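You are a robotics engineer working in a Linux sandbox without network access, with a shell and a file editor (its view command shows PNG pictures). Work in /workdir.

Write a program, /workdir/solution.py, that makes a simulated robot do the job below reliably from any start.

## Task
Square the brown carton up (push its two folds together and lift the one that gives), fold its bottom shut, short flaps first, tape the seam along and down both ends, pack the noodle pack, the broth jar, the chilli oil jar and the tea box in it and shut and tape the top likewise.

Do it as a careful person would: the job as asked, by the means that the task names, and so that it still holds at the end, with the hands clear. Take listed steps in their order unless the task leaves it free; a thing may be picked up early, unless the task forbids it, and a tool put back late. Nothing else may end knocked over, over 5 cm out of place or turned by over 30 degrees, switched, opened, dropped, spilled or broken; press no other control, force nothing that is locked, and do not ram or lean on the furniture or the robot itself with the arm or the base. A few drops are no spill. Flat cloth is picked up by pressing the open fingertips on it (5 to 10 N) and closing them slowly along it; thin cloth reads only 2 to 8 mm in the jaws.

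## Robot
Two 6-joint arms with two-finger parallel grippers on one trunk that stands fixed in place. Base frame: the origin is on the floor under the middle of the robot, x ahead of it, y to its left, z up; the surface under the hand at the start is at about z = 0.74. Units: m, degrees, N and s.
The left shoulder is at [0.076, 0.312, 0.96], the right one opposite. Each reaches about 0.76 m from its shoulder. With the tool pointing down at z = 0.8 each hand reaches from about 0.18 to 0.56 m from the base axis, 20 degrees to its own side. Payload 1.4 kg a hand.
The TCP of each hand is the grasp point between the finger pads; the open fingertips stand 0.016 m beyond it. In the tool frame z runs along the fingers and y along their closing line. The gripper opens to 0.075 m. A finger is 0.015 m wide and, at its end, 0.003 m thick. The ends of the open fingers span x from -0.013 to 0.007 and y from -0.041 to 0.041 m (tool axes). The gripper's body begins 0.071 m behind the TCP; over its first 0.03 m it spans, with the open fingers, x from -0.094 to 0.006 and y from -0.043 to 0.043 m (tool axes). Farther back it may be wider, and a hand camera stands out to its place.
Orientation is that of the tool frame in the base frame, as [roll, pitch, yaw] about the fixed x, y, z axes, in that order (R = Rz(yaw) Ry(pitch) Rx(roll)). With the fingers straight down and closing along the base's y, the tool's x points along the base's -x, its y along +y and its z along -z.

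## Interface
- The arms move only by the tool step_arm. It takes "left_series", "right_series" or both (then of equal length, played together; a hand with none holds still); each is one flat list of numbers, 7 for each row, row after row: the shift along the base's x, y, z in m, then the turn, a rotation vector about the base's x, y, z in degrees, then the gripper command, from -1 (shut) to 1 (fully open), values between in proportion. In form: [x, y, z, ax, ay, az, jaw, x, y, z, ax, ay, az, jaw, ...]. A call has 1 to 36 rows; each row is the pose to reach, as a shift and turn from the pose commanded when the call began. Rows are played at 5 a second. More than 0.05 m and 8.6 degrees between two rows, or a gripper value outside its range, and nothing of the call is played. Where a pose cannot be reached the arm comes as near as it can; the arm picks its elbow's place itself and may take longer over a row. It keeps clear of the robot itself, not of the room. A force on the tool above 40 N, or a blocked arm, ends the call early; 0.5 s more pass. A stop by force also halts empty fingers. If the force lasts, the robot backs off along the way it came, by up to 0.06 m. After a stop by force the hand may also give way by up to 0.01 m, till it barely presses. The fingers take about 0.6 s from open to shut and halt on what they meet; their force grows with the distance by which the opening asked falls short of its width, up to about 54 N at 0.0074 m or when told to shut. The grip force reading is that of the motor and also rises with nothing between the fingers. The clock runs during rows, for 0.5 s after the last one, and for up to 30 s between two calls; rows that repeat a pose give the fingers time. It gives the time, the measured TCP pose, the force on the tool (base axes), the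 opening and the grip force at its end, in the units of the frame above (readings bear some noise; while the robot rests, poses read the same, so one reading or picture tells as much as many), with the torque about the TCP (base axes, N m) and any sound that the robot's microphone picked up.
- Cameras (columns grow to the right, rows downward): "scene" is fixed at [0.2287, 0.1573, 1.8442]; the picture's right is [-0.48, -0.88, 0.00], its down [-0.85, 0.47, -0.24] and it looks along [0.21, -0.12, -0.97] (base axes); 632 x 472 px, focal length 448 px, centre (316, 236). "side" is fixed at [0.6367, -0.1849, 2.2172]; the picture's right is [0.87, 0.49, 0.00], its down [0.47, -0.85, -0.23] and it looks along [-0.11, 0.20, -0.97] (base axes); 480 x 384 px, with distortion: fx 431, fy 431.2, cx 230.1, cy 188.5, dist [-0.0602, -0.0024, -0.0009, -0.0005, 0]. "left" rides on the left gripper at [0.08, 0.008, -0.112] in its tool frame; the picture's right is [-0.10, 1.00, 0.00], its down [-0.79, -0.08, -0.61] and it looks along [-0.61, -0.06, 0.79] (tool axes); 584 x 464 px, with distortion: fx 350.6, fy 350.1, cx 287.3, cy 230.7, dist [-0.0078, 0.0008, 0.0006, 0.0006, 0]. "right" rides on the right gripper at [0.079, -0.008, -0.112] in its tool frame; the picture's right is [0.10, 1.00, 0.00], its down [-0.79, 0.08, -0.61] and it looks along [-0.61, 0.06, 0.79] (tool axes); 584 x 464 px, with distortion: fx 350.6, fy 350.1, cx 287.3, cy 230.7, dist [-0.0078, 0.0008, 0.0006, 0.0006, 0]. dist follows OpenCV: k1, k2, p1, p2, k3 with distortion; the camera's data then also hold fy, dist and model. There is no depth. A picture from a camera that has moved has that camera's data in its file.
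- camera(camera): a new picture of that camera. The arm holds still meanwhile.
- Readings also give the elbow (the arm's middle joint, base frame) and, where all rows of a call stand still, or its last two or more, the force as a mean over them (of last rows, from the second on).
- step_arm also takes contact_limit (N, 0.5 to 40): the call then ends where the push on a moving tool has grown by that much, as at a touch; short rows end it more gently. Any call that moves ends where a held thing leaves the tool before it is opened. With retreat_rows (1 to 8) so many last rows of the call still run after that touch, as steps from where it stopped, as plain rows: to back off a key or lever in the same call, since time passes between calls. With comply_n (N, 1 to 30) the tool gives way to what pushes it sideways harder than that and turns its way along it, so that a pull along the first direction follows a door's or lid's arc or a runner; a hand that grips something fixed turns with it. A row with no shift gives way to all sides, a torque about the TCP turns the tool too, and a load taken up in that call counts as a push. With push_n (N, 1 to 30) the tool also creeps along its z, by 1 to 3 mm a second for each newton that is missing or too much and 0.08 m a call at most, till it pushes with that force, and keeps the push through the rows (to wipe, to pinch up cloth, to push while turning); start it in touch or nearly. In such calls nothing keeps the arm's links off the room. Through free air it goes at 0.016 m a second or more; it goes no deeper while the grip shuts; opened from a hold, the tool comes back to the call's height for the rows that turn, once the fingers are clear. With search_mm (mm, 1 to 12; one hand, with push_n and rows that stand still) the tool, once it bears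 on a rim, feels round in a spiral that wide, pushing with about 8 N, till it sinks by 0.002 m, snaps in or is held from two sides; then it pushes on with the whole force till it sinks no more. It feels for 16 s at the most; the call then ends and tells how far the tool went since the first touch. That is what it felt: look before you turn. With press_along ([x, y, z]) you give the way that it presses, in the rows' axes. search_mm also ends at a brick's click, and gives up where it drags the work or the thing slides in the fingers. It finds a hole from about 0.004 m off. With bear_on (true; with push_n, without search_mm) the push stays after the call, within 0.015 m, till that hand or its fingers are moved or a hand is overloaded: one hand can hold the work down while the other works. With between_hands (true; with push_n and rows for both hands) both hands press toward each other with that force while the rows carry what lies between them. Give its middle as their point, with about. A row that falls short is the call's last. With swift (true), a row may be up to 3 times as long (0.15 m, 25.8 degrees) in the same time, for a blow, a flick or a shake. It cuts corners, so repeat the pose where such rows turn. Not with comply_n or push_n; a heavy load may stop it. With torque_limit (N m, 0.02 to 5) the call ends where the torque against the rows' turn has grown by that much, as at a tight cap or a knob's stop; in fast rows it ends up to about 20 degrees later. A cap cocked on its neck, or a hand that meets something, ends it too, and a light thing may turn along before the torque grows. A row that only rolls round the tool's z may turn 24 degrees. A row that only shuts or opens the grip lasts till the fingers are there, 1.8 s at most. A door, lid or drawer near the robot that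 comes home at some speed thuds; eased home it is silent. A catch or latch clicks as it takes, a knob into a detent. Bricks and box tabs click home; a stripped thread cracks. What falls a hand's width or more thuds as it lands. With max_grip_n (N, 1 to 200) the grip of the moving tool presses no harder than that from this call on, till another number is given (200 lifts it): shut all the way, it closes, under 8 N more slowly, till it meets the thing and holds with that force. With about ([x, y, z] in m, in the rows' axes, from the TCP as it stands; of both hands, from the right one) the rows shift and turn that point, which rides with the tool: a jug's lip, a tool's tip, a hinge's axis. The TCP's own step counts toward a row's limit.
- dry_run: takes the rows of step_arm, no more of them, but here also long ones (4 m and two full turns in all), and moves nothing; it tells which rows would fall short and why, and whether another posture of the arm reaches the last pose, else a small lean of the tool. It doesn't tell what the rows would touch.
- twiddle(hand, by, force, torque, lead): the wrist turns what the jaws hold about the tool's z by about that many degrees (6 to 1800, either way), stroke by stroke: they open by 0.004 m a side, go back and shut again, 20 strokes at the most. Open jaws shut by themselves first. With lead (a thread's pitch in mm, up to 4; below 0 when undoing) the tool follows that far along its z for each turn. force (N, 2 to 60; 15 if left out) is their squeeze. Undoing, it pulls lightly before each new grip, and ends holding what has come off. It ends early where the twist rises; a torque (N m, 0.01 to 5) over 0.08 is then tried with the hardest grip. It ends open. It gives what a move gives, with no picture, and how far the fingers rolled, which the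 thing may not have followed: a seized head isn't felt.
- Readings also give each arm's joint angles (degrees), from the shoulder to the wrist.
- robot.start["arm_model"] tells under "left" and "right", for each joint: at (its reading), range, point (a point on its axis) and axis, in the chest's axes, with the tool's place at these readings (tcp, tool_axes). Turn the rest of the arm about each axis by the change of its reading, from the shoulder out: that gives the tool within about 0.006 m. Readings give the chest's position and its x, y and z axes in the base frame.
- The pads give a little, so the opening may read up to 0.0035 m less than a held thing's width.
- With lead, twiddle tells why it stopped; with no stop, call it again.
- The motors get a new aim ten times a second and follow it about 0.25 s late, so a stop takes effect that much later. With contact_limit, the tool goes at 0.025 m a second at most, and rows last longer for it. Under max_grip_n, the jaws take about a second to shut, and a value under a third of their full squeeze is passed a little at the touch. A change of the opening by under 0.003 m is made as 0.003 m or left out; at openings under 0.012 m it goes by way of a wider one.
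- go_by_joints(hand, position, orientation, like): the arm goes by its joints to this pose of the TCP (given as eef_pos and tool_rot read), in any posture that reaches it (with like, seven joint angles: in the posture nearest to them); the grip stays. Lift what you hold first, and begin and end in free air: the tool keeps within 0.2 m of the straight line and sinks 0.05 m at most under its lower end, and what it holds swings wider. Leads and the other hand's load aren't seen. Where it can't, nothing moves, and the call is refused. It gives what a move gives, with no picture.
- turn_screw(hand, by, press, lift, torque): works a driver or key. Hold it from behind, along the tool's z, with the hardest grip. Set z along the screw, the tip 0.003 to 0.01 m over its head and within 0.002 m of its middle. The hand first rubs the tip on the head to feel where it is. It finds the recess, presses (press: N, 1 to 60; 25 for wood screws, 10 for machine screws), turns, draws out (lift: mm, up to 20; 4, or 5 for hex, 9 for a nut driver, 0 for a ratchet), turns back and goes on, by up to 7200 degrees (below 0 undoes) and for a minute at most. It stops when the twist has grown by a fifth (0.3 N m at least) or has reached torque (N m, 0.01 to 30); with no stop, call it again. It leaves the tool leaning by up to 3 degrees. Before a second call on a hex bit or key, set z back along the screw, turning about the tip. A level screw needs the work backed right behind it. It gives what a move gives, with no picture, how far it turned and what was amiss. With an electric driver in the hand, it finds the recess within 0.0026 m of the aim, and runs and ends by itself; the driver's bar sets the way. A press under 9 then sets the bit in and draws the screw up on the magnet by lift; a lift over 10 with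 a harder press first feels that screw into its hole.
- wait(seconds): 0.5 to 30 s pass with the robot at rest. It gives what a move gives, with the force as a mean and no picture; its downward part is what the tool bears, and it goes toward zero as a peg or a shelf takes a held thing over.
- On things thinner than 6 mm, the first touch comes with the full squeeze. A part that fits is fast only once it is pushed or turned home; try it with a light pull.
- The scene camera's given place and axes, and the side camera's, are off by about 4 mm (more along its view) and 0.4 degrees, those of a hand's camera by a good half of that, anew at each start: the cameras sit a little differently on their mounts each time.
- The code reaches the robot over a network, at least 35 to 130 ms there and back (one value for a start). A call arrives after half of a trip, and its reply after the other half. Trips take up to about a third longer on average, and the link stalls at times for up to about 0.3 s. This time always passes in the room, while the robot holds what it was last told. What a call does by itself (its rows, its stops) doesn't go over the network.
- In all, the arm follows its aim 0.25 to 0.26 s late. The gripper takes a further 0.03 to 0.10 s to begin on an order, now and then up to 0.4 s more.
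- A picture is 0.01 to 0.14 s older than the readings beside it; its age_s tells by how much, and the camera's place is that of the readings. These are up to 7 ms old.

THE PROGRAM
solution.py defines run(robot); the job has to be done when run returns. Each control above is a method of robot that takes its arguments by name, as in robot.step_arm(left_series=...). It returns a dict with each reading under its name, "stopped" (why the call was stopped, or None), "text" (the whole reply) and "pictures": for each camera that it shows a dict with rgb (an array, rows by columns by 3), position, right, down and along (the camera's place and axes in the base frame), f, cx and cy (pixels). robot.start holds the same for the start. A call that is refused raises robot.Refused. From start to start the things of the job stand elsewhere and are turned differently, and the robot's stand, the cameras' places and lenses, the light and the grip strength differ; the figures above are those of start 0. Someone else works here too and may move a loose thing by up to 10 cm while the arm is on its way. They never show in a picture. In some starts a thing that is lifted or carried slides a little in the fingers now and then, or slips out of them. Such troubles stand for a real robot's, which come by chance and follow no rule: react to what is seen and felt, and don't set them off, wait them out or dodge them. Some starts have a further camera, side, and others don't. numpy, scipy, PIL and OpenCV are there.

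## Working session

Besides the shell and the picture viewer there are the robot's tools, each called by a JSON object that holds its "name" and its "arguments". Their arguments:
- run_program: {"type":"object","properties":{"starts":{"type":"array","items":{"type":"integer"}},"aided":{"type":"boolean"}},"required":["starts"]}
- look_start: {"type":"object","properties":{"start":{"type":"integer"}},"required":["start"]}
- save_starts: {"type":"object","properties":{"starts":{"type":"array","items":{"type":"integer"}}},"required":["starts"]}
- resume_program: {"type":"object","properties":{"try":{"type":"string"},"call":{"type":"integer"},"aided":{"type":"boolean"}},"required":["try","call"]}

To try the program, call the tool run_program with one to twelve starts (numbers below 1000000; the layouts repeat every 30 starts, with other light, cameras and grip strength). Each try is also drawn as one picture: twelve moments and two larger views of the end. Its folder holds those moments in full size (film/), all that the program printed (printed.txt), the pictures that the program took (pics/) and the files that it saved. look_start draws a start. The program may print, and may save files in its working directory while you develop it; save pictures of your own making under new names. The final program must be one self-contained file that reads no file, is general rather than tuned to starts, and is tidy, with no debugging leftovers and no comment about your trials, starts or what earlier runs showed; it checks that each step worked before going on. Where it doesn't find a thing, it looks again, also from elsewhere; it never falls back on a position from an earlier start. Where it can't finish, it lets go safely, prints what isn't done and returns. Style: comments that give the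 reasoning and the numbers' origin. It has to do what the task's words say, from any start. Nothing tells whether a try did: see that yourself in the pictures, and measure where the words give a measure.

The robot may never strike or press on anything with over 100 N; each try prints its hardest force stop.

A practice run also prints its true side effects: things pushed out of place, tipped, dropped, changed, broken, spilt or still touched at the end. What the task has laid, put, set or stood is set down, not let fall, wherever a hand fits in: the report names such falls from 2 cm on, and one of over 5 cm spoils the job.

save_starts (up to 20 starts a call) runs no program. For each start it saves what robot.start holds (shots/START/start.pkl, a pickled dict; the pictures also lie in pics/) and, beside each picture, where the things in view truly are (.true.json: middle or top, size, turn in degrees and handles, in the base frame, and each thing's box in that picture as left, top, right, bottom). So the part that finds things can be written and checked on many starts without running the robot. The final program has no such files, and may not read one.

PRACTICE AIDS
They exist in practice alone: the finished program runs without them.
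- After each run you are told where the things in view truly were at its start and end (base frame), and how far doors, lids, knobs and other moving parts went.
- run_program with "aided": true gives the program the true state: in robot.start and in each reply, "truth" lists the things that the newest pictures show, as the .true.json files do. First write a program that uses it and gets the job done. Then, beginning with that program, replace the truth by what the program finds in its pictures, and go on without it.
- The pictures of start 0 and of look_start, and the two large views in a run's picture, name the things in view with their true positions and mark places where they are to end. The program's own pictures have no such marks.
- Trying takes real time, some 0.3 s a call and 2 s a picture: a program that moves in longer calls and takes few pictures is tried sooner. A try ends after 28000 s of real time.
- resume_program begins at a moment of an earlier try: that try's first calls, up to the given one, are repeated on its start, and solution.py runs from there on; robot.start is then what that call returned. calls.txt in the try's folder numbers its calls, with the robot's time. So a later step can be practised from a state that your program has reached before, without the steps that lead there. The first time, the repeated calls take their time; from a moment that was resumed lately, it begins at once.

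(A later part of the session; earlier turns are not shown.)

```bash
cd /workdir; cat src/g_handle.py
```

```text
# ---------------------------------------------------------------- picking and placing

# The gun in its own axes: the roller, its centre of weight, and the handle just behind the roll.
ROLLER, GUN_WEIGHT, HANDLE = vec(0.141, -0.05, 0), vec(0.012, -0.005, 0.005), vec(-0.05, -0.0174, 0.004)


def compose(a, b):
    return a[0] + a[1] @ b[0], a[1] @ b[1]


def inverse(a):
    return -a[1].T @ a[0], a[1].T


class Grasp:
    """A pose of the TCP in a thing's axes, with the width between the jaws there."""

    def __init__(self, p, R, width, spare=0.03):
        self.pose, self.width, self.open = (p, R), width, min(0.075, width + spare)


def grasps(thing):
    """The ways to take a thing by two of its sides, the steepest first."""
    if thing.name == 'tape gun':
        return [Grasp(HANDLE - back * X, tool(Ry(-tilt) @ -Z, side * X), 0.022) for back in (0, 0.025)
                for tilt in (10, 15, 25, 35, 42) for side in (-1, 1)]
    found = []
    for tilt in sorted(range(-165, 181, 15), key=abs) + [22, -22, 38, -38, 52, -52]:
        fingers = Ry(-tilt) @ -Z
        # The TCP goes 18 mm in from where the fingers' line enters the thing.
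        depth = (thing.size / 2 / np.maximum(abs(fingers), 1e-6)).min() - 0.018
        found += [Grasp(-depth * fingers, tool(fingers, side * cross(fingers, Y)), thing.size[1]) for side in (1, -1)]
    # At the end of its reach the hand lies so flat that only a grip near the top keeps the camera up.
    edge = vec(-0.008 if not thing.period else 0.018 - thing.size[0] / 2, 0, thing.size[2] / 2 - 0.01)
    return found + [Grasp(edge, tool(Ry(-tilt) @ -Z, -X), thing.size[1]) for tilt in (45, 50, 55, 59, 62)]


def alike(thing, pose, askew=(0,)):
    """The poses in which a thing looks the same as in a given one, or is askew by some degrees."""
    return [(pose[0], Rz(b) @ pose[1] @ Rz(a)) for a in np.arange(0, 360, thing.period or 10) for b in askew]


def ease(room, pose, grasp, touching=False):
    """Degrees of slack with which a hand takes a thing at a pose, comes and goes; 0 if it cannot."""
    p, R = compose(pose, grasp.pose)
    if R[2, 2] > -0.4 or abs(R[2, 1]) > 0.3:
        return 0
    joints = []
    for there in (p, p - 0.05 * R[:, 2], p + 0.03 * Z):
        joints.append(room.hand.solve(there, R))
        if slack(joints[-1]) < (4 if there is p else -4):
            return 0
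    if not touching and any((room.gaps(q, grasp.open) < (0.008, 0.03, 0.005)).any() for q in joints[:2]):
        return 0
    return slack(joints[0])


def easiest(room, poses, grasp):
    return max(((ease(room, pose, grasp), pose) for pose in poses), key=lambda e: e[0])


def places(scene, thing, side, avoid=()):
    """Free upright poses on one side of the table, within the bounds that the stand leaves."""
    solids = [Solid(p) for p in scene.parts(thing)]
    for x, y in itertools.product(np.arange(0.28, 0.68, 0.02), side * np.arange(0.2, 0.5, 0.02)):
        for yaw in np.arange(0, thing.period or 1, 10):
            pose = vec(x, y, TABLE + thing.size[2] / 2), Rz(yaw)
            points = placed([thing.dots], *pose)[0]
            low, high = points.min(0), points.max(0)
            if (low[0] > 0.245 and high[0] < 0.69 and low[1] > scene.sides[0] + 0.01 and high[1] < scene.sides[1] - 0.01
                    and all(s.gap(points, 0) > 0.003 for s in avoid)
                    and all(s.gap(points, 0) > 0.03 for s in solids if (s.low < high + 0.03).all() and (s.high > low - 0.03).all())):
                yield pose


def beyond(thing):
    """The leaflet is at least this far, if a hand keeps to the robot's side of a thing."""
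    return max(0.66, np.vstack(thing.parts())[:, 0].max() + 0.03)


def plan_move(scene, hand, thing, goals):
    """For the first of some goals that can be reached: the pose taken, the grasp, the pose left."""
    room, starts = scene.room(hand, thing, back=beyond(thing)), []
    # Where no square grip is in reach, the shutting jaws turn a packet toward themselves.
    for askew in [(0,)] + [(-a, a) for a in (10, 20, 28) if thing.period in (90, 180)]:
        starts = starts or [(grasp, pose) for grasp in grasps(thing)
                            for merit, pose in [easiest(room, alike(thing, thing.pose(), askew), grasp)] if merit]
    for goal in goals if starts else ():
        for grasp, start in starts:
            merit, end = easiest(room, alike(thing, goal), grasp)
            if merit:
                return start, grasp, end
    return None


def plan_staging(scene, hand, thing, wanted, near, area):
    """A move to a place outside an area and near a point, where the thing can be taken as wanted."""
    room = scene.room(hand, thing)
    spots = sorted(places(scene, thing, hand.sign, area), key=lambda pose: norm(pose[0][:2] - near))
    return plan_move(scene, hand, thing, (spot for spot in spots if not wanted
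                                          or any(easiest(room, alike(thing, spot), g)[0] > 12 for g in wanted)))


def pick(scene, hand, thing, pose, grasp):
    """Take a thing and lift it; False if it has to be planned anew, because it was not there."""
    hand.point = TCP
    p, R = compose(pose, grasp.pose)
    scene.reach({hand: (p - 0.05 * R[:, 2], R)}, jaw=opening(0.075 if thing.size[1] < 0.06 else grasp.open),
                back=beyond(thing))
    # A last look from close by tells where it is against the fingers, and whether it was moved.
    before, yaw = thing.centre, thing.yaw
    fit = scene.follow(thing, [scene.shoot(scene.cameras[hand.side], thing)], thing.spread)
    if fit.good:
        thing.state = fit.state
    else:
        scene.locate(thing)
    turned = wrap(thing.yaw - yaw, thing.period) if thing.period else 0
    if norm(thing.centre - before) > 0.015 or abs(turned) > 10:
        return False
    pose = thing.centre, Rz(turned) @ pose[1]
    p, R = compose(pose, grasp.pose)
    hand.go(To(p - 0.04 * R[:, 2], R, jaw=opening(grasp.open)), To(p, speed=0.08))
    scene.rig.settle(hand)
    # The gun needs the hardest grip against its overhang; packets and jars need little.
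    hand.go(To(jaw=-1, time=1.0), rest=0.4, max_grip_n=200 if thing is scene.gun else 12)
    if not grasp.width - 0.012 < hand.width < grasp.width + 0.005:
        hand.go(To(jaw=opening(grasp.open), time=0.8), To(p - 0.05 * R[:, 2]))
        return False
    # Shutting centres the thing between the jaws.
    centre, axes = compose(inverse(hand.tcp), pose)
    nominal = inverse(grasp.pose)
    thing.grip = vec(centre[0], nominal[0][1], centre[2]), nominal[1]
    hand.held = thing
    hand.load = thing.weight, compose(thing.grip, (GUN_WEIGHT if thing is scene.gun else TCP, np.eye(3)))[0]
    hand.go(To(p + 0.03 * Z, speed=0.06))
    if not hand.holds:
        raise Slipped
    return True


def forget_load(hand):
    if hand.held:
        hand.held.grip = None
    hand.held, hand.load = None, (0.0, TCP)


def release(scene, hand, pose, width):
    """Set down what the hand holds, just below it, and open the jaws to a width."""
    thing, (p, R) = hand.held, compose(pose, inverse(hand.held.grip))
    hand.go(To(p + 0.006 * Z, R, speed=0.06), To(p, push=-1.5 * Z, speed=0.03), rest=0.4)
    if not hand.holds:
        raise Slipped
    thing.rest = np.eye(3)
    thing.put(pose[0], heading(pose[1][:, 0]))
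    forget_load(hand)
    hand.go(To(hand.at, push=0 * Z, time=0.4), To(jaw=opening(width), time=0.6), rest=0.4)


def put_down(scene, hand, pose, grasp, back=0.66):
    hand.point = TCP
    p, R = compose(pose, inverse(hand.held.grip))
    scene.reach({hand: (p + 0.03 * Z, R)}, back=back)
    release(scene, hand, pose, grasp.open)
    hand.go(To(p - 0.05 * R[:, 2] + 0.01 * Z, speed=0.1))


def retrying(scene, hand, thing, step):
    """Repeat a step with a thing until it says that it is done; find the thing anew after a mishap."""
    for _ in range(8):
        try:
            if step():
                return
        except (Slipped, Lost):
            forget_load(hand)
            hand.point = TCP
            hand.go(To(hand.aim + 0.03 * Z, push=0 * Z, jaw=1))
            scene.rest(hand)
            scene.find([thing], [scene.shoot(c) for c in scene.fixed + [scene.cameras[hand.side]]], [hand])
    raise Stuck(f'the {thing.name} cannot be handled')


def carry_out(scene, hand, thing, plan):
    start, grasp, end = plan
    back = beyond(thing)
    if not pick(scene, hand, thing, start, grasp):
        return False
    put_down(scene, hand, end, grasp, back=max(back, placed([thing.dots], *end)[0][:, 0].max() + 0.03))
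    return True


def plan_pick(scene, hand, thing, wanted):
    room = scene.room(hand, thing, back=beyond(thing))
    return next(((pose, grasp) for grasp in wanted
                 for merit, pose in [easiest(room, alike(thing, thing.pose()), grasp)] if merit), None)


def take(scene, hand, thing, wanted, near, area=()):
    """Get a thing into the hand in a wanted grasp, setting it down near a point first if need be."""
    plan = plan_pick(scene, hand, thing, wanted)
    if plan:
        return pick(scene, hand, thing, *plan)
    plan = plan_staging(scene, hand, thing, wanted, near, area)
    if not plan:
        raise Stuck(f'the {thing.name} is out of reach')
    carry_out(scene, hand, thing, plan)
    return False


def hand_for(scene, thing):
    """The packets stand on the left, the jars and the gun on the right."""
    return scene.left if thing.period in (90, 180) else scene.right


def work_area(scene):
    """Where carton and hands will go: squared and turned over, swung round, taped, and pulled in."""
    carton, heights = scene.carton, (0.6, 0.9)
    area = [block((0.18, 0.56), (-0.365, 0.365), heights), drum(*FLAT_AT[:2], heights, 0.47),
            drum(0.6, -0.125, heights, 0.2), drum(*TAPE_AT[:2], heights, 0.34)]
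    if carton.state[SHEAR] < 20:
        corners = np.vstack(carton.parts()) - carton.centre
        area.append(np.vstack([level(c, z) + 1.1 * corners for c in (carton.centre, FLAT_AT) for z in heights]))
    return [Solid(part) for part in area]


def packing_grasps(thing):
    """From above and shallow, so that the hand fits into the carton: (tilt, off the middle, depth)."""
    tilt, off, depth = {'noodle pack': (-3, 0.018, 0.004), 'broth jar': (10, 0, 0.015),
                        'chilli oil jar': (11, 0, 0.01), 'tea box': (12, 0, 0.01)}[thing.name]
    return [Grasp(vec(off, 0, thing.size[2] / 2 - depth), tool(Ry(-tilt) @ -Z, -X), thing.size[1])]


def plan_aside(scene, thing, area):
    hand = hand_for(scene, thing)
    if thing is scene.gun:
        return plan_staging(scene, hand, thing, [], vec(0.42, -0.45), area)
    # Best is a place near the robot, from which it can later be taken from straight above.
    near = vec(0.3, 0.45 * hand.sign)
    return (plan_staging(scene, hand, thing, packing_grasps(thing), near, area)
            or plan_staging(scene, hand, thing, [], near, area))


def clear_away(scene):
    """Move the things that stand where the carton will be worked on to the sides."""
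    area = work_area(scene)

    def in_the_way(thing):
        return any(s.gap(placed([thing.dots], *thing.pose())[0], 0) < -0.008 for s in area)
    for _ in range(12):
        things = sorted(filter(in_the_way, scene.goods), key=lambda t: t.centre[0])
        things = [scene.gun] * in_the_way(scene.gun) + things
        if not things:
            return
        thing = next((t for t in things if plan_aside(scene, t, area)), None)
        if not thing:
            raise Stuck(f'there is no room for the {things[0].name}')

        def step():
            plan = plan_aside(scene, thing, area)
            return not plan or carry_out(scene, hand_for(scene, thing), thing, plan)
        retrying(scene, hand_for(scene, thing), thing, step)
    raise Stuck('the table cannot be cleared')
```

```bash
cd /workdir; cat src/h_carton.py
```

```text
# ---------------------------------------------------------------- setting the carton up

# Where the arms have the most slack: to square the carton, to fold and pack it, and to tape it.
FLAT_AT, FOLD_AT, TAPE_AT = vec(0.42, 0, TABLE), vec(0.35, 0, TABLE), vec(0.48, -0.04, TABLE)
TAPE_YAW = 146                      # the seam then points at the left shoulder


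def leaning(out, angle, camera=None):
    """Tool axes with the fingers pointing down and the hand leaning toward a level direction."""
    return tool(-cosd(angle) * Z - sind(angle) * out, out if camera is None else camera)


def from_above(hand, p):
    """Tool axes as nearly upright as the reach to a point on the table allows."""
    back = level(mount(hand.side) - p)
    return leaning(unit(back), np.interp(norm(back), (0.4, 0.6), (5, 27)), -X)


def back_off(scene, shifts):
    """Hands that press on something ease off where they are, then move by given shifts."""
    scene.rig.go({h: [To(h.at, push=0 * Z, time=0.6), To(h.at + shift, speed=0.1)] for h, shift in shifts.items()})


def watch(scene, **free):
    """See where the carton is; its walls' angle and its flaps' may be left open by some degrees."""
    spread = scene.carton.spread.copy()
    spread[SHEAR], spread[BOTTOM:TOP], spread[TOP:] = (free.get(k, 0) for k in ('shear', 'bottom', 'top'))
    try:
        return scene.locate(scene.carton, spread)
    except Lost:
        hands = [h for h in scene.hands if not h.held]
        scene.rest(*hands)
        scene.find([scene.carton], [scene.shoot(c) for c in scene.fixed], hands)
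        return scene.locate(scene.carton, spread, hands)


def drag(scene):
    """Slide the flat carton under two fingertips to the middle, its bottom flaps toward the robot."""
    carton, (left, right) = scene.carton, scene.hands
    spots = block(np.linspace(-0.15, 0.15, 11), np.linspace(-0.09, 0.09, 7), (0,))
    for _ in range(10):
        watch(scene)
        shift, twist = level(FLAT_AT - carton.centre), wrap(-90 - carton.yaw)
        if norm(shift) < 0.028 and abs(twist) < 8:
            return
        # Only the middle has been cleared for swinging it round.
        twist = np.clip(twist, *vec(-1, 1) * (65 if norm(shift) < 0.04 else 10))
        tracks = np.array([level(carton.centre + k * shift, TABLE + 0.008) + spots @ Rz(carton.yaw + k * twist).T
                           for k in np.linspace(0, 1, 5)])
        # The tips grip card only when steep, so they go where they stay near their shoulders,
        # over the table, and far enough apart for the hands.
        far = [np.linalg.norm(tracks[..., :2] - mount(h.side)[:2], axis=2).max(0).clip(0.45)
               + (0.28 - tracks[..., 0].min(0)).clip(0) * 9 for h in scene.hands]
        apart = (tracks[:, :, None, 1] - tracks[:, None, :, 1]).min(0)
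        cost = np.maximum(far[0][:, None], far[1]) + 5 * (0.17 - apart).clip(0) - 0.2 * apart
        ways = {h: tracks[:, k] for h, k in zip(scene.hands, np.unravel_index(cost.argmin(), cost.shape))}
        left.point = right.point = TIP
        scene.reach({h: (w[0] + 0.035 * Z, from_above(h, w[0])) for h, w in ways.items()}, jaw=-1)
        scene.rig.go({h: [To(w[0], speed=0.06), To(push=-7 * Z)] for h, w in ways.items()}, rest=0)
        # Pressed with 7 N, it takes 2.5 N to slide.
        time = max(0.3, *(norm(w[1] - w[0]) / 0.07 for w in ways.values()))
        scene.rig.go({h: [To(b, from_above(h, b), push=-7 * Z + 2.5 * (b - a) / (norm(b - a) + 0.001), time=time)
                          for a, b in zip(w, w[1:])] for h, w in ways.items()})
        scene.rig.insist()
        back_off(scene, {h: 0.07 * Z + 0.04 * h.sign * Y for h in scene.hands})
        carton.put(carton.centre + shift, carton.yaw + twist)
    raise Stuck('the flat carton cannot be brought to the middle')


def open_out(scene, height):
    """Push the flat carton's folds together and lift the right one; False if it did not give.

    The right tip meets its fold at a height over the table, on the upper of the two layers. The creases spring back by about 47 degrees, so the walls go on to 135.
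    """
    carton, rig, (left, right) = scene.carton, scene.rig, scene.hands
    u, v = Rz(carton.yaw)[:, :2].T
    middle, out = level(carton.centre), {left: -u, right: u}
    folds = {h: middle + (LONG + SHORT) / 2 * out[h] for h in out}
    left.point = right.point = TIP
    scene.reach({h: (level(folds[h] + 0.025 * out[h], TABLE + 0.035),
                     tool(-sind(50) * out[h] + 0.1 * v - cosd(50) * Z, -v)) for h in out}, jaw=-1)
    rig.go({h: [To(level(h.aim, TABLE - 0.002), push=-2 * Z, speed=0.04)] for h in out}, rest=0.4)
    if max(abs(h.at[2] - TABLE) for h in out) > 0.018:
        back_off(scene, {h: 0.06 * Z for h in out})
        raise Lost('something is in the way beside the flat carton')
    z = {left: left.at[2] + 0.0015, right: right.at[2] + height}
    rig.go({h: [To(level(folds[h] + 0.02 * out[h], z[h]), push=0 * Z)] for h in out})
    rig.settle(left, right, within=0.001)
    rig.go({left: [To(level(folds[left], z[left]), push=4 * u - Z, speed=0.03)],
            right: [To(level(folds[right], z[right]), push=-4 * u, speed=0.03)]}, rest=0.6)
    corner, fold = left.at, right.at
    hinge = fold - SHORT * u

    def arc(angle):
        return hinge + (SHORT - 0.005) * (cosd(angle) * u + sind(angle) * Z) + 0.005 * cosd(min(angle, 90)) * u
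    # Nearly flat, the push has next to no lever, so it starts hard and eases as the walls rise.
    steps = ((0, 19), (7, 19), (14, 17), (22, 12), (30, 8), (42, 4))
    done = rig.go({left: [To(corner, push=force * u - 2 * Z, time=1.2) for _, force in steps],
                   right: [To(arc(angle), push=-force * u, time=1.2) for angle, force in steps]})
    # At 42 degrees the folds are 23 mm nearer; a tip that has slipped off is far from its path.
    nearer = norm(fold - corner) - norm(right.at - left.at)
    if not done or nearer < 0.012 or max(norm(cross(h.at - h.aim, v)) for h in out) > 0.025:
        back_off(scene, {h: 0.06 * Z + 0.03 * out[h] for h in out})
        return False
    rig.go({left: [To(push=2 * u - 2 * Z)],
            right: [To(arc(a), push=-2 * (sind(a) * u - cosd(a) * Z), speed=0.07) for a in range(55, 136, 10)]})
    rig.wait(12)                    # the creases creep for about 10 s
    right.go(*[To(arc(a), push=0 * Z, speed=0.05) for a in range(125, 64, -10)])
    back_off(scene, {h: 0.06 * out[h] + 0.04 * Z for h in out})
    carton.state[SHEAR] = 88
    carton.put(hinge - LONG / 2 * u, carton.yaw)
    return True


def square_up(scene):
    carton = scene.carton
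    for height in (0.006, 0.007, 0.005, 0.008, 0.006, 0.004):
        drag(scene)
        if open_out(scene, height):
            watch(scene, shear=15)
            if carton.state[SHEAR] > 70:
                return
            break
    raise Stuck('the carton does not open out')


def stand_up(scene):
    """Pinch the upper bottom flap and swing the tube onto its top end."""
    carton, (left, right) = scene.carton, scene.hands

    def pinch(frame, pitch):
        # The fingers slant in from the right, which keeps the wrist clear of its ends.
        return frame @ tool(cosd(35) * (Ry(-pitch) @ -Z) + sind(35) * Y, -Y)
    frame = Rz(carton.yaw + 90)
    top = carton.centre + frame @ vec(0, -SHORT / 2 * cosd(carton.state[SHEAR]), HALF[0])
    p, R = top + frame @ vec(-HINGE[0] - 0.05, -0.02, 0.015), pinch(frame, 65)
    right.point = TCP
    scene.travel({left: resting(left), right: right.joints(p - 0.06 * R[:, 2], R)}, jaw=1)
    right.go(To(p, speed=0.06))
    scene.rig.settle(right)
    right.go(To(jaw=-1, time=1), rest=0.6, max_grip_n=20)
    end = FOLD_AT + vec(HALF[0], -0.02, 0.208)
    # It rolls over its far edge, and goes sideways only once it hangs: a drag would shear it.
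    aside = p[1] + 0.005 - end[1]
    right.go(*[To(end + vec(x, y, z), pinch(np.eye(3), pitch), speed=0.08, spin=25) for pitch, x, y, z in (
        (45, -0.035, aside, 0.012), (20, -0.015, aside, 0.04), (0, 0, aside, 0.03), (-3, 0, 0, 0.02))],
        To(end - 0.003 * Z, push=-2 * Z, speed=0.03), rest=0.4)
    right.go(To(right.at, push=0 * Z), To(jaw=opening(0.04), time=0.8), To(right.at - 0.06 * right.R[:, 2], speed=0.08))
    carton.posture = 'bottom up'
    carton.put(FOLD_AT, -90)
    watch(scene, shear=15, bottom=4)


# ---------------------------------------------------------------- the standing carton


def seam(carton):
    """The level directions along the seam, to the left, and across it, away from the robot."""
    along = Rz(wrap(carton.yaw - 90, 180) + 90) @ X
    return along, cross(along, Z)


def cage(scene, place, yaw, diagonal=None):
    """Take two opposite corners between the open fingers and slide the carton to a place.

    Yaw is the seam's heading there. The left hand takes the far corner if the diagonal is 1 and
    the near one if it is -1; by default, that which keeps the hands most nearly side by side.
    """
    carton, rig = scene.carton, scene.rig
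    start, first = level(carton.centre), heading(seam(carton)[0])
    diagonal = diagonal or (1 if first + yaw > 180 else -1)
    # The tips go 20 mm under the walls' top, and the hands lean enough to clear standing flaps.
    z, width = carton.centre[2] + HINGE[1] - 0.02, 0.055

    def hold(hand, k, gap=0.0, skew=0.0):
        now = first + k * (yaw - first)
        frame = Rz(now) @ np.diag([hand.sign, -hand.sign * diagonal, 1])
        # The wrists have slack only when they lean to their own sides, however the corner faces.
        slant = np.clip(diagonal * (now - 90 - 8 * hand.sign), 21, 65)
        corner = frame @ vec(HALF[1] + skew, HALF[0], 0)
        p = corner + frame @ vec(gap - width / 2 * sind(slant), gap - width / 2 * cosd(slant), 0)
        return (level(start + k * (place - start) + p, z), leaning(frame @ Rz(slant) @ X, 49),
                -2.5 * unit(corner))
    # Where the walls are not yet square, the corners stand out along the seam.
    skew = SHORT / 2 * abs(cosd(carton.state[SHEAR]))
    for hand in scene.hands:
        hand.point = TIP - 0.013 * X        # the fingertips' upper edge, which leads
    scene.reach({h: hold(h, 0, 0.02, skew)[:2] for h in scene.hands}, jaw=opening(width))
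    rig.go({h: [To(hold(h, 0, 0, skew)[0], speed=0.05), To(*hold(h, 0), time=1)] for h in scene.hands}, rest=0.4)
    time = max(0.2, norm(level(place - start)) / 0.07 / 4, abs(yaw - first) / 20 / 4)
    rig.go({h: [To(*hold(h, k), time=time) for k in (0.25, 0.5, 0.75, 1)] for h in scene.hands}, rest=0.4)
    rig.insist()
    back_off(scene, {h: hold(h, 1, 0.025)[0] - hold(h, 1)[0] + 0.015 * Z for h in scene.hands})
    carton.put(place, carton.yaw + yaw - first)


def bring(scene, place, yaw):
    """Slide the standing carton until it is seen at a place, with its seam at a heading."""
    carton = scene.carton
    for tolerance in (1, 1, 1.5, 2):
        watch(scene)
        if (norm(level(carton.centre - place)) < 0.02 * tolerance
                and abs(heading(seam(carton)[0]) - yaw) < 6 * tolerance):
            return
        cage(scene, place, yaw)
    raise Stuck('the carton cannot be brought into place')


def quarter_turn(scene):
    """Clasp the carton by its end walls, lift it, roll the wrists and set it on its next face.

    The tips have friction only within 15 degrees of square to the wall. So flat, the hands clear
    the table for a quarter of a turn.
    """
    carton, rig = scene.carton, scene.rig
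    along, across = seam(carton)
    lying = carton.posture == 'lying'
    # Near its centre of weight, and just high enough for the hands' bodies.
    offset = 0.014 * across + 0.016 * Z if lying else -0.02 * Z
    start = carton.centre + offset
    end = level(FOLD_AT, TABLE + (HINGE[0] if lying else HALF[0])) + turn(-90 * along) @ offset

    def clasp(hand, share, z, roll, gap=0.0):
        out = hand.sign * unit(along + share * (Y - along))
        return (level(start + share * (end - start), z) + (HALF[1] + 0.002 + gap) * out,
                leaning(out, np.interp(z, (start[2], 0.86), (78, 81)), Ry(roll) @ -X), -7.5 * out)
    scene.left.point = scene.right.point = TIP
    scene.reach({h: clasp(h, 0, start[2], 90, 0.03)[:2] for h in scene.hands}, jaw=-1)
    rig.go({h: [To(clasp(h, 0, start[2], 90)[0], speed=0.04), To(*clasp(h, 0, start[2], 90))] for h in scene.hands}, rest=0.4)
    # Its corners sweep 0.12 m round the tips.
    way = ((0.1, 0.875, 88), (0.5, 0.885, 45), (1, 0.86, 0), (1, end[2] - 0.003, -3))
    rig.go({h: [To(*clasp(h, *stop), speed=0.05, spin=30) for stop in way] for h in scene.hands}, rest=0.4)
    back_off(scene, {h: 0.04 * h.sign * Y + 0.01 * Z for h in scene.hands})
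    carton.posture = 'upright' if lying else 'lying'
    carton.put(FOLD_AT, -90)


def upper_face(scene):
    """Colours at 12 places along the carton's upper face: near side, either side of the middle, far side."""
    carton, (along, across) = scene.carton, seam(scene.carton)
    points = (level(carton.centre, np.vstack(carton.parts())[:, 2].max())
              + np.linspace(-0.095, 0.095, 12)[:, None, None] * along + vec(-0.052, -0.008, 0.008, 0.052)[:, None] * across)
    for again in (False, True):
        if again:
            scene.rest()
        view = scene.shoot(scene.fixed[0], carton)
        columns, rows = np.moveaxis(np.round(view.pixels(points)).astype(int), -1, 0)
        if not view.robot[rows, columns].any():
            break
    return cv2.blur(view.colour, (3, 3))[rows, columns]


def taped_share(face):
    """How much of a face's middle line is taped. Tape is more orange than card or, in its gloss, paler."""
    contrast = face[:, 1:3, None] - face[:, None, ::3]
    contrast[..., 2] = contrast[..., 2].clip(0)
    return np.mean(np.linalg.norm(contrast, axis=3).min(2).max(1) > 0.055)


def turn_over(scene):
    """Turn the taped carton onto its bottom. Its outline is alike either way up, but its inside is shaded."""
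    carton = scene.carton
    bring(scene, FOLD_AT, 90)
    light = np.median(upper_face(scene)[:, ::3, 2])
    for _ in range(6):
        quarter_turn(scene)
        watch(scene)
        face = upper_face(scene)
        shaded = np.median(face[:, ::3, 2].min(1)) < light - 0.3
        carton.posture = 'upright' if shaded else 'bottom up' if taped_share(face) > 0.5 else 'lying'
        note('face', carton.posture, light, np.median(face[:, ::3, 2].min(1)), taped_share(face))
        if shaded:
            return
        watch(scene) if carton.posture == 'lying' else bring(scene, FOLD_AT, 90)
    raise Stuck('the carton cannot be turned over')
```

```bash
cd /workdir; cat src/i_fold.py
```

```text
# ---------------------------------------------------------------- folding


class Lid:
    """The upper end of the standing carton, where it was last seen."""

    def __init__(self, carton):
        self.carton = carton
        self.along, self.across = seam(carton)
        self.middle = carton.centre + HINGE[1] * Z

    def at(self, along, across, up):
        """A place by its distances from the middle of the shut short flaps."""
        return self.middle + along * self.along + across * self.across + up * Z

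    def flap(self, out):
        """Where the carton's state has the angle of the flap on one side."""
        sides = np.array([-Z, X, Z, -X]) @ self.carton.pose()[1].T
        return (BOTTOM if self.carton.posture == 'bottom up' else TOP) + int((sides @ out).argmax())

    def angles(self, out):
        """The angles of the flap on one side and of the one that faces it."""
        return self.carton.state[[self.flap(out), self.flap(-out)]]

    def expect(self, angle, *sides):
        self.carton.state[[self.flap(out) for out in sides]] = angle

    def look(self, scene):
        """See the carton and the angles of these flaps anew."""
        watch(scene, **{'bottom' if self.carton.posture == 'bottom up' else 'top': 12})
        return Lid(self.carton)


class Flap:
    """The way of a fingertip that folds a flap.

    It is given by a place on the hinge, the level way out from the carton, and a function of the
    flap's angle that gives the tool's axes. Toward the end, the tip may slide along the hinge.
    """

    def __init__(self, hinge, out, axes, slide=0):
        self.hinge, self.out, self.axes, self.slide = hinge, out, axes, slide

    def turned(self, angle):
        return turn(angle * cross(self.out, Z))

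    def pose(self, angle, gap=0.005, radius=0.056):
        """The tip runs on the outer face, 14 mm from the flap's edge."""
        return (self.hinge + self.slide * np.interp(angle, (25, 80), (0, 1))
                + self.turned(angle) @ (radius * Z + gap * self.out), self.axes(angle))

    def place(self, p):
        """How far in from the hinge and above it a point is."""
        return (self.hinge - p) @ self.out, p[2] - self.hinge[2]

    def way_out(self, angle):
        """The tip follows the flap as it springs back, and leaves."""
        back = np.linspace(angle - 12, 0.4 * angle, 4)
        return [To(*self.pose(a), push=0 * Z, speed=0.05) for a in back] + [
            To(self.pose(back[-1])[0] + 0.03 * Z + 0.07 * self.out)]


def crease(scene, flaps, until, push, now=0):
    """Hands that are at their flaps fold them up to an angle; gives the angle reached.

    Push has the force with which each hand starts. A hand that has no flap holds against the other.
    """
    rig = scene.rig
    rig.go({h: [To(*flap.pose(now, 0.012), speed=0.06)] for h, flap in flaps.items()}, rest=0)
    for _ in range(int((until - now) / 14) + 7):
        before, goal = now, min(now + 14, until)
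        if not rig.go({h: [To(*flaps[h].pose(goal) if h in flaps else (), push=push[h], speed=0.04)] for h in push}):
            break
        slid = sum(level(h.at - h.aim) for h in push if h not in flaps)
        inward, up = np.mean([flap.place(h.at - slid) for h, flap in flaps.items()], 0)
        radius = np.hypot(inward, up)
        now = np.degrees(np.arctan2(inward, up) + np.arctan(0.005 / radius))
        TRACE.append(f'{now:.0f}:'+'/'.join(f'{norm(h.force):.0f}' for h in push)); note(*[np.round(x,1) for h in push for x in (h.force,1000*(h.at-h.aim))],cstate().split('shear')[-1])
        # Each step starts from the force that the last one took, so the soft arms do not lag.
        for h in push:
            force = flaps[h].turned(min(10, now - before)) @ h.force if h in flaps else h.force
            push[h] = force * min(1.15 if now - before < 5 else 1, (13 if h in flaps else 25) / norm(force))
        if now > until - 6 or radius < 0.035:
            break
    if now > 80:
        # A little more force takes them to their ends, however the carton has slid.
        rig.go({h: [To(*flap.pose(until), push=h.force - 3 * flap.turned(until) @ flap.out, time=0.8)] for h, flap in flaps.items()})
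    note(*TRACE); TRACE.clear()
    return now


def fold_shorts(scene):
    """Both hands fold the short flaps together, so that their pushes balance.

    A flap stays at 0.6 of the angle at which it was held for 10 s. At the bottom they go to their
    creases' end, to stay shut; at the top the goods are in the way.
    """
    carton = scene.carton
    until = 152 if carton.posture == 'bottom up' else 100
    for _ in range(3):
        for tolerance in (3, 8, 10):
            askew = carton.state[SHEAR] - 90
            if abs(askew) < tolerance and norm(level(carton.centre - FOLD_AT)) < 0.03 and abs(heading(seam(carton)[0]) - 90) < 12:
                break
            cage(scene, FOLD_AT, 90, 1 if askew > 0 else -1)
            carton.state[SHEAR] = 90
            watch(scene, shear=10)
        lid = Lid(carton)
        # The open tube falls flat again at the least push. So the hands start nearly level, where
        # their tips have friction, and push along the diagonal that squares it.
        aside = 0.025 * (carton.posture == 'bottom up' and carton.state[SHEAR] < 92)
        flaps = {h: Flap(lid.at(h.sign * HALF[1], -h.sign * aside, 0), h.sign * lid.along,
                         lambda a, h=h: leaning(h.sign * lid.along, np.interp(a, (0, 55, 100, 150), (70, 42, 36, 19))))
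                 for h in scene.hands}
        scene.left.point = scene.right.point = TIP
        scene.reach({h: flap.pose(0, 0.035) for h, flap in flaps.items()}, jaw=opening(0.04))
        angle = crease(scene, flaps, until, {h: 3 * unit(lid.middle - flap.hinge) - 0.5 * Z for h, flap in flaps.items()})
        scene.rig.wait(10)
        note(cstate())
        scene.rig.go({h: flap.way_out(angle) for h, flap in flaps.items()})
        carton.state[SHEAR] = 90    # the flaps between the walls keep them square from now on
        lid.expect(0.6 * angle, lid.along, -lid.along)
        if min(lid.look(scene).angles(lid.along)) > 40 and angle > until - 12:
            return
    raise Stuck('the short flaps do not stay folded')


def long_flaps(scene, lid, aside=0):
    """The hands' ways on the long flaps: the left one's on the far flap, the right one's in line with it."""
    return {scene.left: Flap(lid.at(0.02, HALF[0], 0.004), lid.across,
                             lambda a: tool(-Z - (0.6 - a / 150) * lid.across - 0.8 * lid.along, lid.along)),
            scene.right: Flap(lid.at(0.02, -HALF[0], 0.004), -lid.across,
                              lambda a: leaning(Rz(a / 8) @ -lid.across, 58 - a / 4, Rz(-a / 5) @ -lid.across), -aside * lid.along)}


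def push_longs(scene, lid):
    """Crease the near flap and fold the far one, each against the other hand.

    A crease gives at about 8 N and takes no more as it goes on, so of two flaps that are pushed
    alike only one would fold. The hand that holds against it pushes at half the lever.
    """
    rig, (left, right) = scene.rig, scene.hands
    flaps = long_flaps(scene, lid)
    far, near = flaps[left], flaps[right]
    left.point = right.point = TIP
    scene.reach({left: far.pose(0, 0.035, 0.032), right: near.pose(0, 0.035)}, jaw=-1)
    left.go(To(*far.pose(5, 0.005, 0.032), speed=0.05), rest=0)
    if crease(scene, {right: near}, 62, {left: -5 * far.out - Z, right: -5 * near.out - Z}) < 45:
        return False
    rig.go({left: [To(*far.pose(0, 0.012), push=0 * Z, time=1.5)], right: [To(*near.pose(35, 0.005, 0.03), push=-2 * Z, time=1.5)]})
    return crease(scene, {left: far}, 90, {left: -5 * far.out - Z, right: -4 * near.out - 4 * Z}) > 75


def push_near(scene, lid, now, clamp):
    """The left hand clamps the carton by its far flap, and the right one folds the near flap."""
    left, right = scene.hands
    near = long_flaps(scene, lid, 0.055)[right]
    scene.rig.go({left: [To(lid.at(0.045, 0.022, 0.006), leaning(lid.along, 38), push=-clamp * Z, time=1.2)],
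                  right: [To(*near.pose(now, 0.015), push=0 * Z, time=1.2)]}, rest=0)
    return crease(scene, {right: near}, 90, {right: near.turned(now) @ (3 * lid.across)}, now) > 75


def lock_shorts(scene, lid):
    """Fold the far flap over short flaps that stand half open, which would jam it.

    Leaning by 49 degrees, the right hand's underside is a level bar from its heel to its tip, long
    enough to hold both short flaps down. From 45 degrees on, the long flap holds them itself.
    """
    rig, (left, right) = scene.rig, scene.hands
    heel, toe = vec(-0.094, 0, -0.055), TIP - 0.013 * X
    far = Flap(lid.at(0.005, HALF[0], 0.004), lid.across,
               lambda a: tool(-Z - (0.8 - a / 200) * lid.across - lid.along, lid.along), 0.05 * lid.along)

    def bar(s, z, lean, aside=-0.024):
        return lid.at(s, aside, z), leaning(-lid.along, lean, Z)
    left.point, right.point = TIP, heel
    scene.reach({right: bar(-0.07, 0.095, 68), left: far.pose(0, 0.035)}, jaw=-1)
    # The heel goes first, so that the toe clears the other flap's edge.
    right.go(To(*bar(-0.07, 0.035, 70), speed=0.06), To(*bar(-0.066, 0, 72), push=-3 * Z, speed=0.04),
             To(*bar(-0.043, 0, 72), push=-3 * Z + 0.5 * lid.along, speed=0.03))
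    show('heel',right); note(cstate())
    right.point = (heel + toe) / 2
    right.go(To(*bar(0.006, -0.002, 49), push=-6 * Z, spin=15), To(*bar(0, -0.008, 49), push=-18 * Z, time=1.2))
    show('bar',right); note(cstate()); truth('left'); truth('scene'); checkpoint('bar')
    angle = crease(scene, {left: far}, 52, {left: -5 * lid.across - Z, right: 4 * lid.across - 18 * Z})
    show(f'far {angle:.0f}'); note(cstate())
    if angle < 38:
        return False
    # The right hand makes room, and goes on to clamp the carton by the short flap at its own end.
    held = left.force
    right.point = TIP
    rig.go({left: [To(left.at, push=0.6 * held)],
            right: [To(right.at, push=-2 * Z, time=0.8), To(*bar(0.03, 0.025, 42, -0.03), push=0 * Z, speed=0.06),
                    To(*bar(-0.07, 0.025, 35, -0.035), speed=0.1), To(*bar(-0.07, 0, 35, -0.035), push=-15 * Z, time=1.2)]})
    show('hop'); note(cstate())
    angle = crease(scene, {left: far}, 90, {left: held, right: 2 * lid.across - 15 * Z}, angle)
    show(f'far {angle:.0f}'); note(cstate())
    if angle < 75:
        return False
    near = long_flaps(scene, lid)[right]
    rig.go({left: [To(lid.at(0.045, 0.022, 0.006), leaning(lid.along, 38), push=-12 * Z, time=1.2)],
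            right: [To(right.at, push=0 * Z, time=0.6), To(*bar(-0.09, 0.1, 35, -0.035))]})
    lid.expect(90, lid.along, -lid.along, lid.across)
    scene.reach({right: near.pose(0, 0.035)})
    return True


def fold_longs(scene):
    """Fold the long flaps. Let go after 8 s, they stay about half shut."""
    carton, (left, right) = scene.carton, scene.hands
    for _ in range(3):
        if carton.posture == 'bottom up':
            bring(scene, TAPE_AT, TAPE_YAW)
            lid = Lid(carton)
            done = push_longs(scene, lid) and push_near(scene, lid, 30, 12)
        else:
            bring(scene, FOLD_AT, 115)
            lid = Lid(carton)
            done = lock_shorts(scene, lid) and push_near(scene, lid, 0, 20)
        scene.rig.wait(8)
        note(cstate())
        scene.rig.go({h: [To(h.at + 0.04 * Z + 0.015 * h.sign * lid.across, push=0 * Z, time=1.5),
                          To(h.at + 0.07 * Z + 0.05 * h.sign * lid.across)] for h in scene.hands})
        lid.expect(50 if done else 20, lid.across, -lid.across)
        if min(lid.look(scene).angles(lid.across)) > 30 and done:
            return
        break
    raise Stuck('the long flaps do not stay folded')


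TRACE=[]
```

```bash
cd /workdir; cat src/b_motion.py
```

```text
# ---------------------------------------------------------------- moving


class Stuck(Exception):
    """A step cannot be done."""


class Lost(Stuck):
    """A thing is not where, or not as, it should be."""


class Slipped(Stuck):
    """A hand has lost what it held."""


class Hand:
    """One arm: where it is meant to be, and what is commanded to get it there.

    Joint angles are kept as the robot reads them, places as they truly are. The command leads
    the wanted angles by the friction's lag and by the bend that the wanted push needs, so a path
    is given as places and forces of a working point of the tool.
    """

    def __init__(self, rig, side):
        self.rig, self.side, self.sign = rig, side, SIDE[side]
        self.error = np.zeros(len(ARM_SPREAD))
        self.jaw = opening(self.width)
        self.point = TIP
        self.load = (0.0, TCP)      # the weight held, and where in the tool's axes it hangs
        self.held = None
        self.adopt()

    def adopt(self):
        """Take the measured pose as the commanded one, as the robot does after a stop."""
        self.cmd, self.q = self.read, self.measured
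        self.lead, self.sag, self.push = np.zeros(6), np.zeros(6), np.zeros(3)

    def droop(self, q):
        """Degrees by which the load bends the joints."""
        return np.degrees(self.load[0] * jacobian(self.side, q, self.load[1])[2] / SPRING)

    def pose(self, q):
        return true_pose(self.side, q, self.error, self.load)

    def solve(self, p, R):
        """Read joint angles that truly bring the TCP to a pose, or None."""
        back = turn(-self.error[9:12])
        base = mount(self.side)
        q = ik(self.side, base + back @ (p - base - self.error[6:9] / 1000), back @ R)
        return None if q is None else q - joint_error(self.side, q - self.error[:6], self.error, self.load)

    @property
    def read(self):
        r = self.rig.reading
        R = Rotation.from_euler('xyz', r[self.side + '_tool_rot'], degrees=True).as_matrix()
        return np.array(r[self.side + '_eef_pos'], float), R

    @property
    def measured(self):
        """Joint angles from the pose's reading, which is finer than their own."""
        q = ik(self.side, *self.read)
        return np.delete(self.rig.reading[self.side + '_joint angles'], 2) if q is None else q

    @property
    def tcp(self):
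        return self.pose(self.measured)

    @property
    def at(self):
        """Measured place of the working point."""
        p, R = self.tcp
        return p + R @ self.point

    @property
    def aim(self):
        """Wanted place of the working point."""
        p, R = self.pose(self.q)
        return p + R @ self.point

    @property
    def R(self):
        return self.pose(self.q)[1]

    @property
    def width(self):
        return self.rig.reading[self.side + '_width']

    @property
    def holds(self):
        """Whether the jaws, told to shut, are kept apart by something."""
        return self.width > 0.012

    @property
    def force(self):
        """What the working point pushes with, from how far it lags behind its command."""
        q = self.measured
        J = jacobian(self.side, q, self.point)
        bend = np.radians(ik(self.side, *self.cmd) - q - self.lead - self.droop(q))
        return np.linalg.solve(J / SPRING @ J.T, J @ bend)

    def joints(self, p, R):
        """Joint angles that bring the working point to p; at the edge of reach the tool leans."""
        q = self.solve(p - R @ self.point, R)
        if q is not None and (LIMITS[0] <= q).all() and (q <= LIMITS[1]).all():
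            return q

        def miss(q):
            there, axes = self.pose(q)
            return np.r_[5000 * (there + axes @ self.point - p), turn_of(axes @ R.T)]
        first = np.clip(self.q if q is None else q, LIMITS[0] + 0.1, LIMITS[1] - 0.1)
        fit = least_squares(miss, first, bounds=LIMITS, xtol=1e-5)
        if norm(fit.fun) > 40:
            raise Stuck(f'the {self.side} arm does not reach {np.round(p, 3)}')
        return fit.x

    def path(self, *stops):
        """A function of time giving (joints, push, jaw) along the stops, and its duration."""
        legs, q, p, R, push, jaw = [], self.q, self.aim, self.R, self.push, self.jaw
        for s in stops:
            if s.q is None:
                p1, R1 = p if s.p is None else s.p, R if s.R is None else s.R
                swing = None
            else:
                p1, R1 = self.pose(s.q)
                p1 = p1 + R1 @ self.point
                swing = (self.joints(p, R) if q is None else q, s.q)
            push1 = push if s.push is None else np.asarray(s.push, float)
            jaw = jaw if s.jaw is None else s.jaw
            rv = turn_of(R1 @ R.T)
            time = s.time or max(0.2, norm(p1 - p) / s.speed, norm(rv) / s.spin,
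                                 norm(push1 - push) / 15)
            legs.append((time, p, p1, R, rv, push, push1, jaw, swing))
            q, p, R, push = s.q, p1, R1, push1

        def sample(t):
            for leg in legs:
                if t <= leg[0] + 1e-6 or leg is legs[-1]:
                    break
                t -= leg[0]
            time, p0, p1, R0, rv, f0, f1, jaw, swing = leg
            k = min(1.0, t / time)
            if swing:
                q = swing[0] + k * (swing[1] - swing[0])
            else:
                q = self.joints(p0 + k * (p1 - p0), turn(k * rv) @ R0)
            return q, f0 + k * (f1 - f0), jaw
        return sample, sum(leg[0] for leg in legs)

    def command(self, q, push, lead, sag):
        J = jacobian(self.side, q, self.point)
        bend = J.T @ push / SPRING
        # With the tool 0.1 m behind its command at a light push, the robot takes the arm for blocked.
        most = max(0.088, 0.006 * norm(push))
        bend = np.degrees(bend) * most / max(most, norm(J @ bend))
        q = np.clip(q + bend + lead + sag, RANGE[:, 0] + 0.7, RANGE[:, 1] - 0.7)
        return fk(self.side, q)

    def rows(self, samples):
        """States (joints, push, jaw, lead, sag, commanded pose) for the samples of a path."""
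        out, last, lead = [], self.q, self.lead
        missing = self.sag - self.droop(self.q)         # a new load is taken up over a few rows
        for q, push, jaw in samples:
            lead = np.clip(lead + 4 * (q - last), -np.maximum(STICK, -lead), np.maximum(STICK, lead))
            missing = missing * max(0.0, 1 - 3 / (abs(missing).sum() + 1e-9))
            sag = self.droop(q) + missing
            out.append((q, push, jaw, lead, sag, self.command(q, push, lead, sag)))
            last = q
        return out

    def bridge(self, row):
        """Rows that lead from where a stop has left the arm to a row of its path."""
        self.cmd = p, R = self.read
        shift, twist = row[-1][0] - p, turn_of(row[-1][1] @ R.T)
        return [(*row[:-1], (p + k * shift, turn(k * twist) @ R)) for k in np.linspace(0, 1, 7)[1:-1]]

    def go(self, *stops, **how):
        return self.rig.go({self: stops}, **how)


class To:
    """A stop on a path: a pose, or joint angles to swing to; what is left out stays as it was."""

    def __init__(self, p=None, R=None, push=None, jaw=None, speed=0.15, spin=35, time=None, q=None):
        self.p, self.R, self.push, self.jaw, self.q = p, R, push, jaw, q
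        self.speed, self.spin, self.time = speed, spin, time


def opening(width):
    """The jaw command for an opening in m."""
    return float(np.clip(width / 0.0375 - 1, -1, 1))


class Rig:
    """The robot with its two hands."""

    def __init__(self, robot):
        self.robot, self.reading = robot, robot.start
        self.hands = self.left, self.right = Hand(self, 'left'), Hand(self, 'right')
        self.heard = ''             # the replies to the last path, which name its sounds

    def go(self, paths, rest=0.2, **options):
        """Play the hands' paths together; False if the robot stopped them."""
        plans = {h: h.path(*stops) for h, stops in paths.items()}
        duration = max(t for _, t in plans.values())
        count = int(np.ceil(duration * 5 - 1e-6))
        for _ in range(8):
            times = duration * np.arange(1, count + 1) / count
            rows = {h: h.rows([f(t) for t in times]) for h, (f, _) in plans.items()}
            excess = max(self.longest_step(h, r) for h, r in rows.items())
            if excess <= 1:
                break
            count = int(np.ceil(count * min(excess * 1.05, 2)))
        else:
            raise Stuck('a path is too abrupt for the arm')
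        still = int(round(rest * 5))
        return self.play({h: r + r[-1:] * still for h, r in rows.items()}, **options)

    @staticmethod
    def longest_step(hand, rows):
        """The longest step between rows, as a share of what the robot takes (0.05 m, 8.6 degrees)."""
        poses = [hand.cmd] + [r[-1] for r in rows]
        return max(max(norm(b[0] - a[0]) / 0.048, norm(turn_of(b[1] @ a[1].T)) / 8.2)
                   for a, b in zip(poses, poses[1:]))

    def play(self, rows, **options):
        self.heard = ''
        while all(rows.values()):
            # A call's turns count from its start, so it must not turn by half a circle or more.
            count = min(36, *map(len, rows.values()))
            while any(norm(turn_of(row[-1][1] @ h.cmd[1].T)) > 150 for h, r in rows.items() for row in r[:count]):
                count -= 1
            series = {}
            for h, r in rows.items():
                p0, R0 = h.cmd
                series[h.side + '_series'] = [float(x) for _, _, jaw, _, _, (p, R) in r[:count]
                                              for x in (*(p - p0), *turn_of(R @ R0.T), jaw)]
                h.q, h.push, h.jaw, h.lead, h.sag, h.cmd = r[count - 1]
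            self.reading = self.robot.step_arm(**series, **options)
            self.heard += self.reading['text']
            stop = self.reading['stopped'] or ''
            false_alarm = any(f'({h.side} hand): the held thing left' in stop and not h.held for h in rows)
            if false_alarm:
                # The robot takes card that was between open fingers for a load: go on from there.
                count = min(count, int(re.search(r'row (\d+)', stop)[1])) - 1
                rows = {h: r[:count] + h.bridge(r[count]) + r[count:] for h, r in rows.items()}
            elif stop or 'out of reach' in self.reading['text']:
                for h in rows:
                    h.adopt() if stop else self.retake(h)
                return False
            rows = {h: r[count:] for h, r in rows.items()}
        return True

    def retake(self, hand):
        """After a row fell short the commanded pose is not known, so the measured one is ordered."""
        hand.adopt()
        with contextlib.suppress(self.robot.Refused):
            self.reading = self.robot.go_by_joints(
                hand=hand.side, position=list(self.reading[hand.side + '_eef_pos']),
                orientation=list(self.reading[hand.side + '_tool_rot']), like=list(self.reading[hand.side + '_joint angles']))

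    def settle(self, *hands, within=0.002, tries=3):
        """In free air: nudge each joint that friction left short until the point is in place."""
        for _ in range(tries):
            rows = {}
            for h in hands:
                if norm(h.at - h.aim) > within:
                    miss = h.q - h.measured
                    same_way = miss * h.lead > 0
                    lead = np.where(same_way, h.lead + miss, np.sign(miss) * STICK * 0.9)
                    lead = np.clip(np.where(abs(miss) > 0.12, lead, h.lead), -3, 3)
                    rows[h] = [(h.q, h.push, h.jaw, lead, h.sag, h.command(h.q, h.push, lead, h.sag))] * 2
            if not rows or not self.play(rows):
                return

    def insist(self):
        """Both hands slide something: they push on sideways until their points are in place."""
        for _ in range(3):
            misses = np.array([level(h.aim - h.at) for h in self.hands])
            # How far apart they are is up to the thing.
            between = unit(level(self.left.at - self.right.at))
            misses -= np.outer((0.5, -0.5), (misses[0] - misses[1]) @ between * between)
            if np.linalg.norm(misses, axis=1).max() < 0.005:
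                return
            # Sideways the arms give by 7 mm a newton.
            self.go({h: [To(push=h.push + miss / 0.007, time=0.4)] for h, miss in zip(self.hands, misses)}, rest=0.4)

    def wait(self, seconds):
        self.reading = self.robot.wait(seconds=seconds)
```

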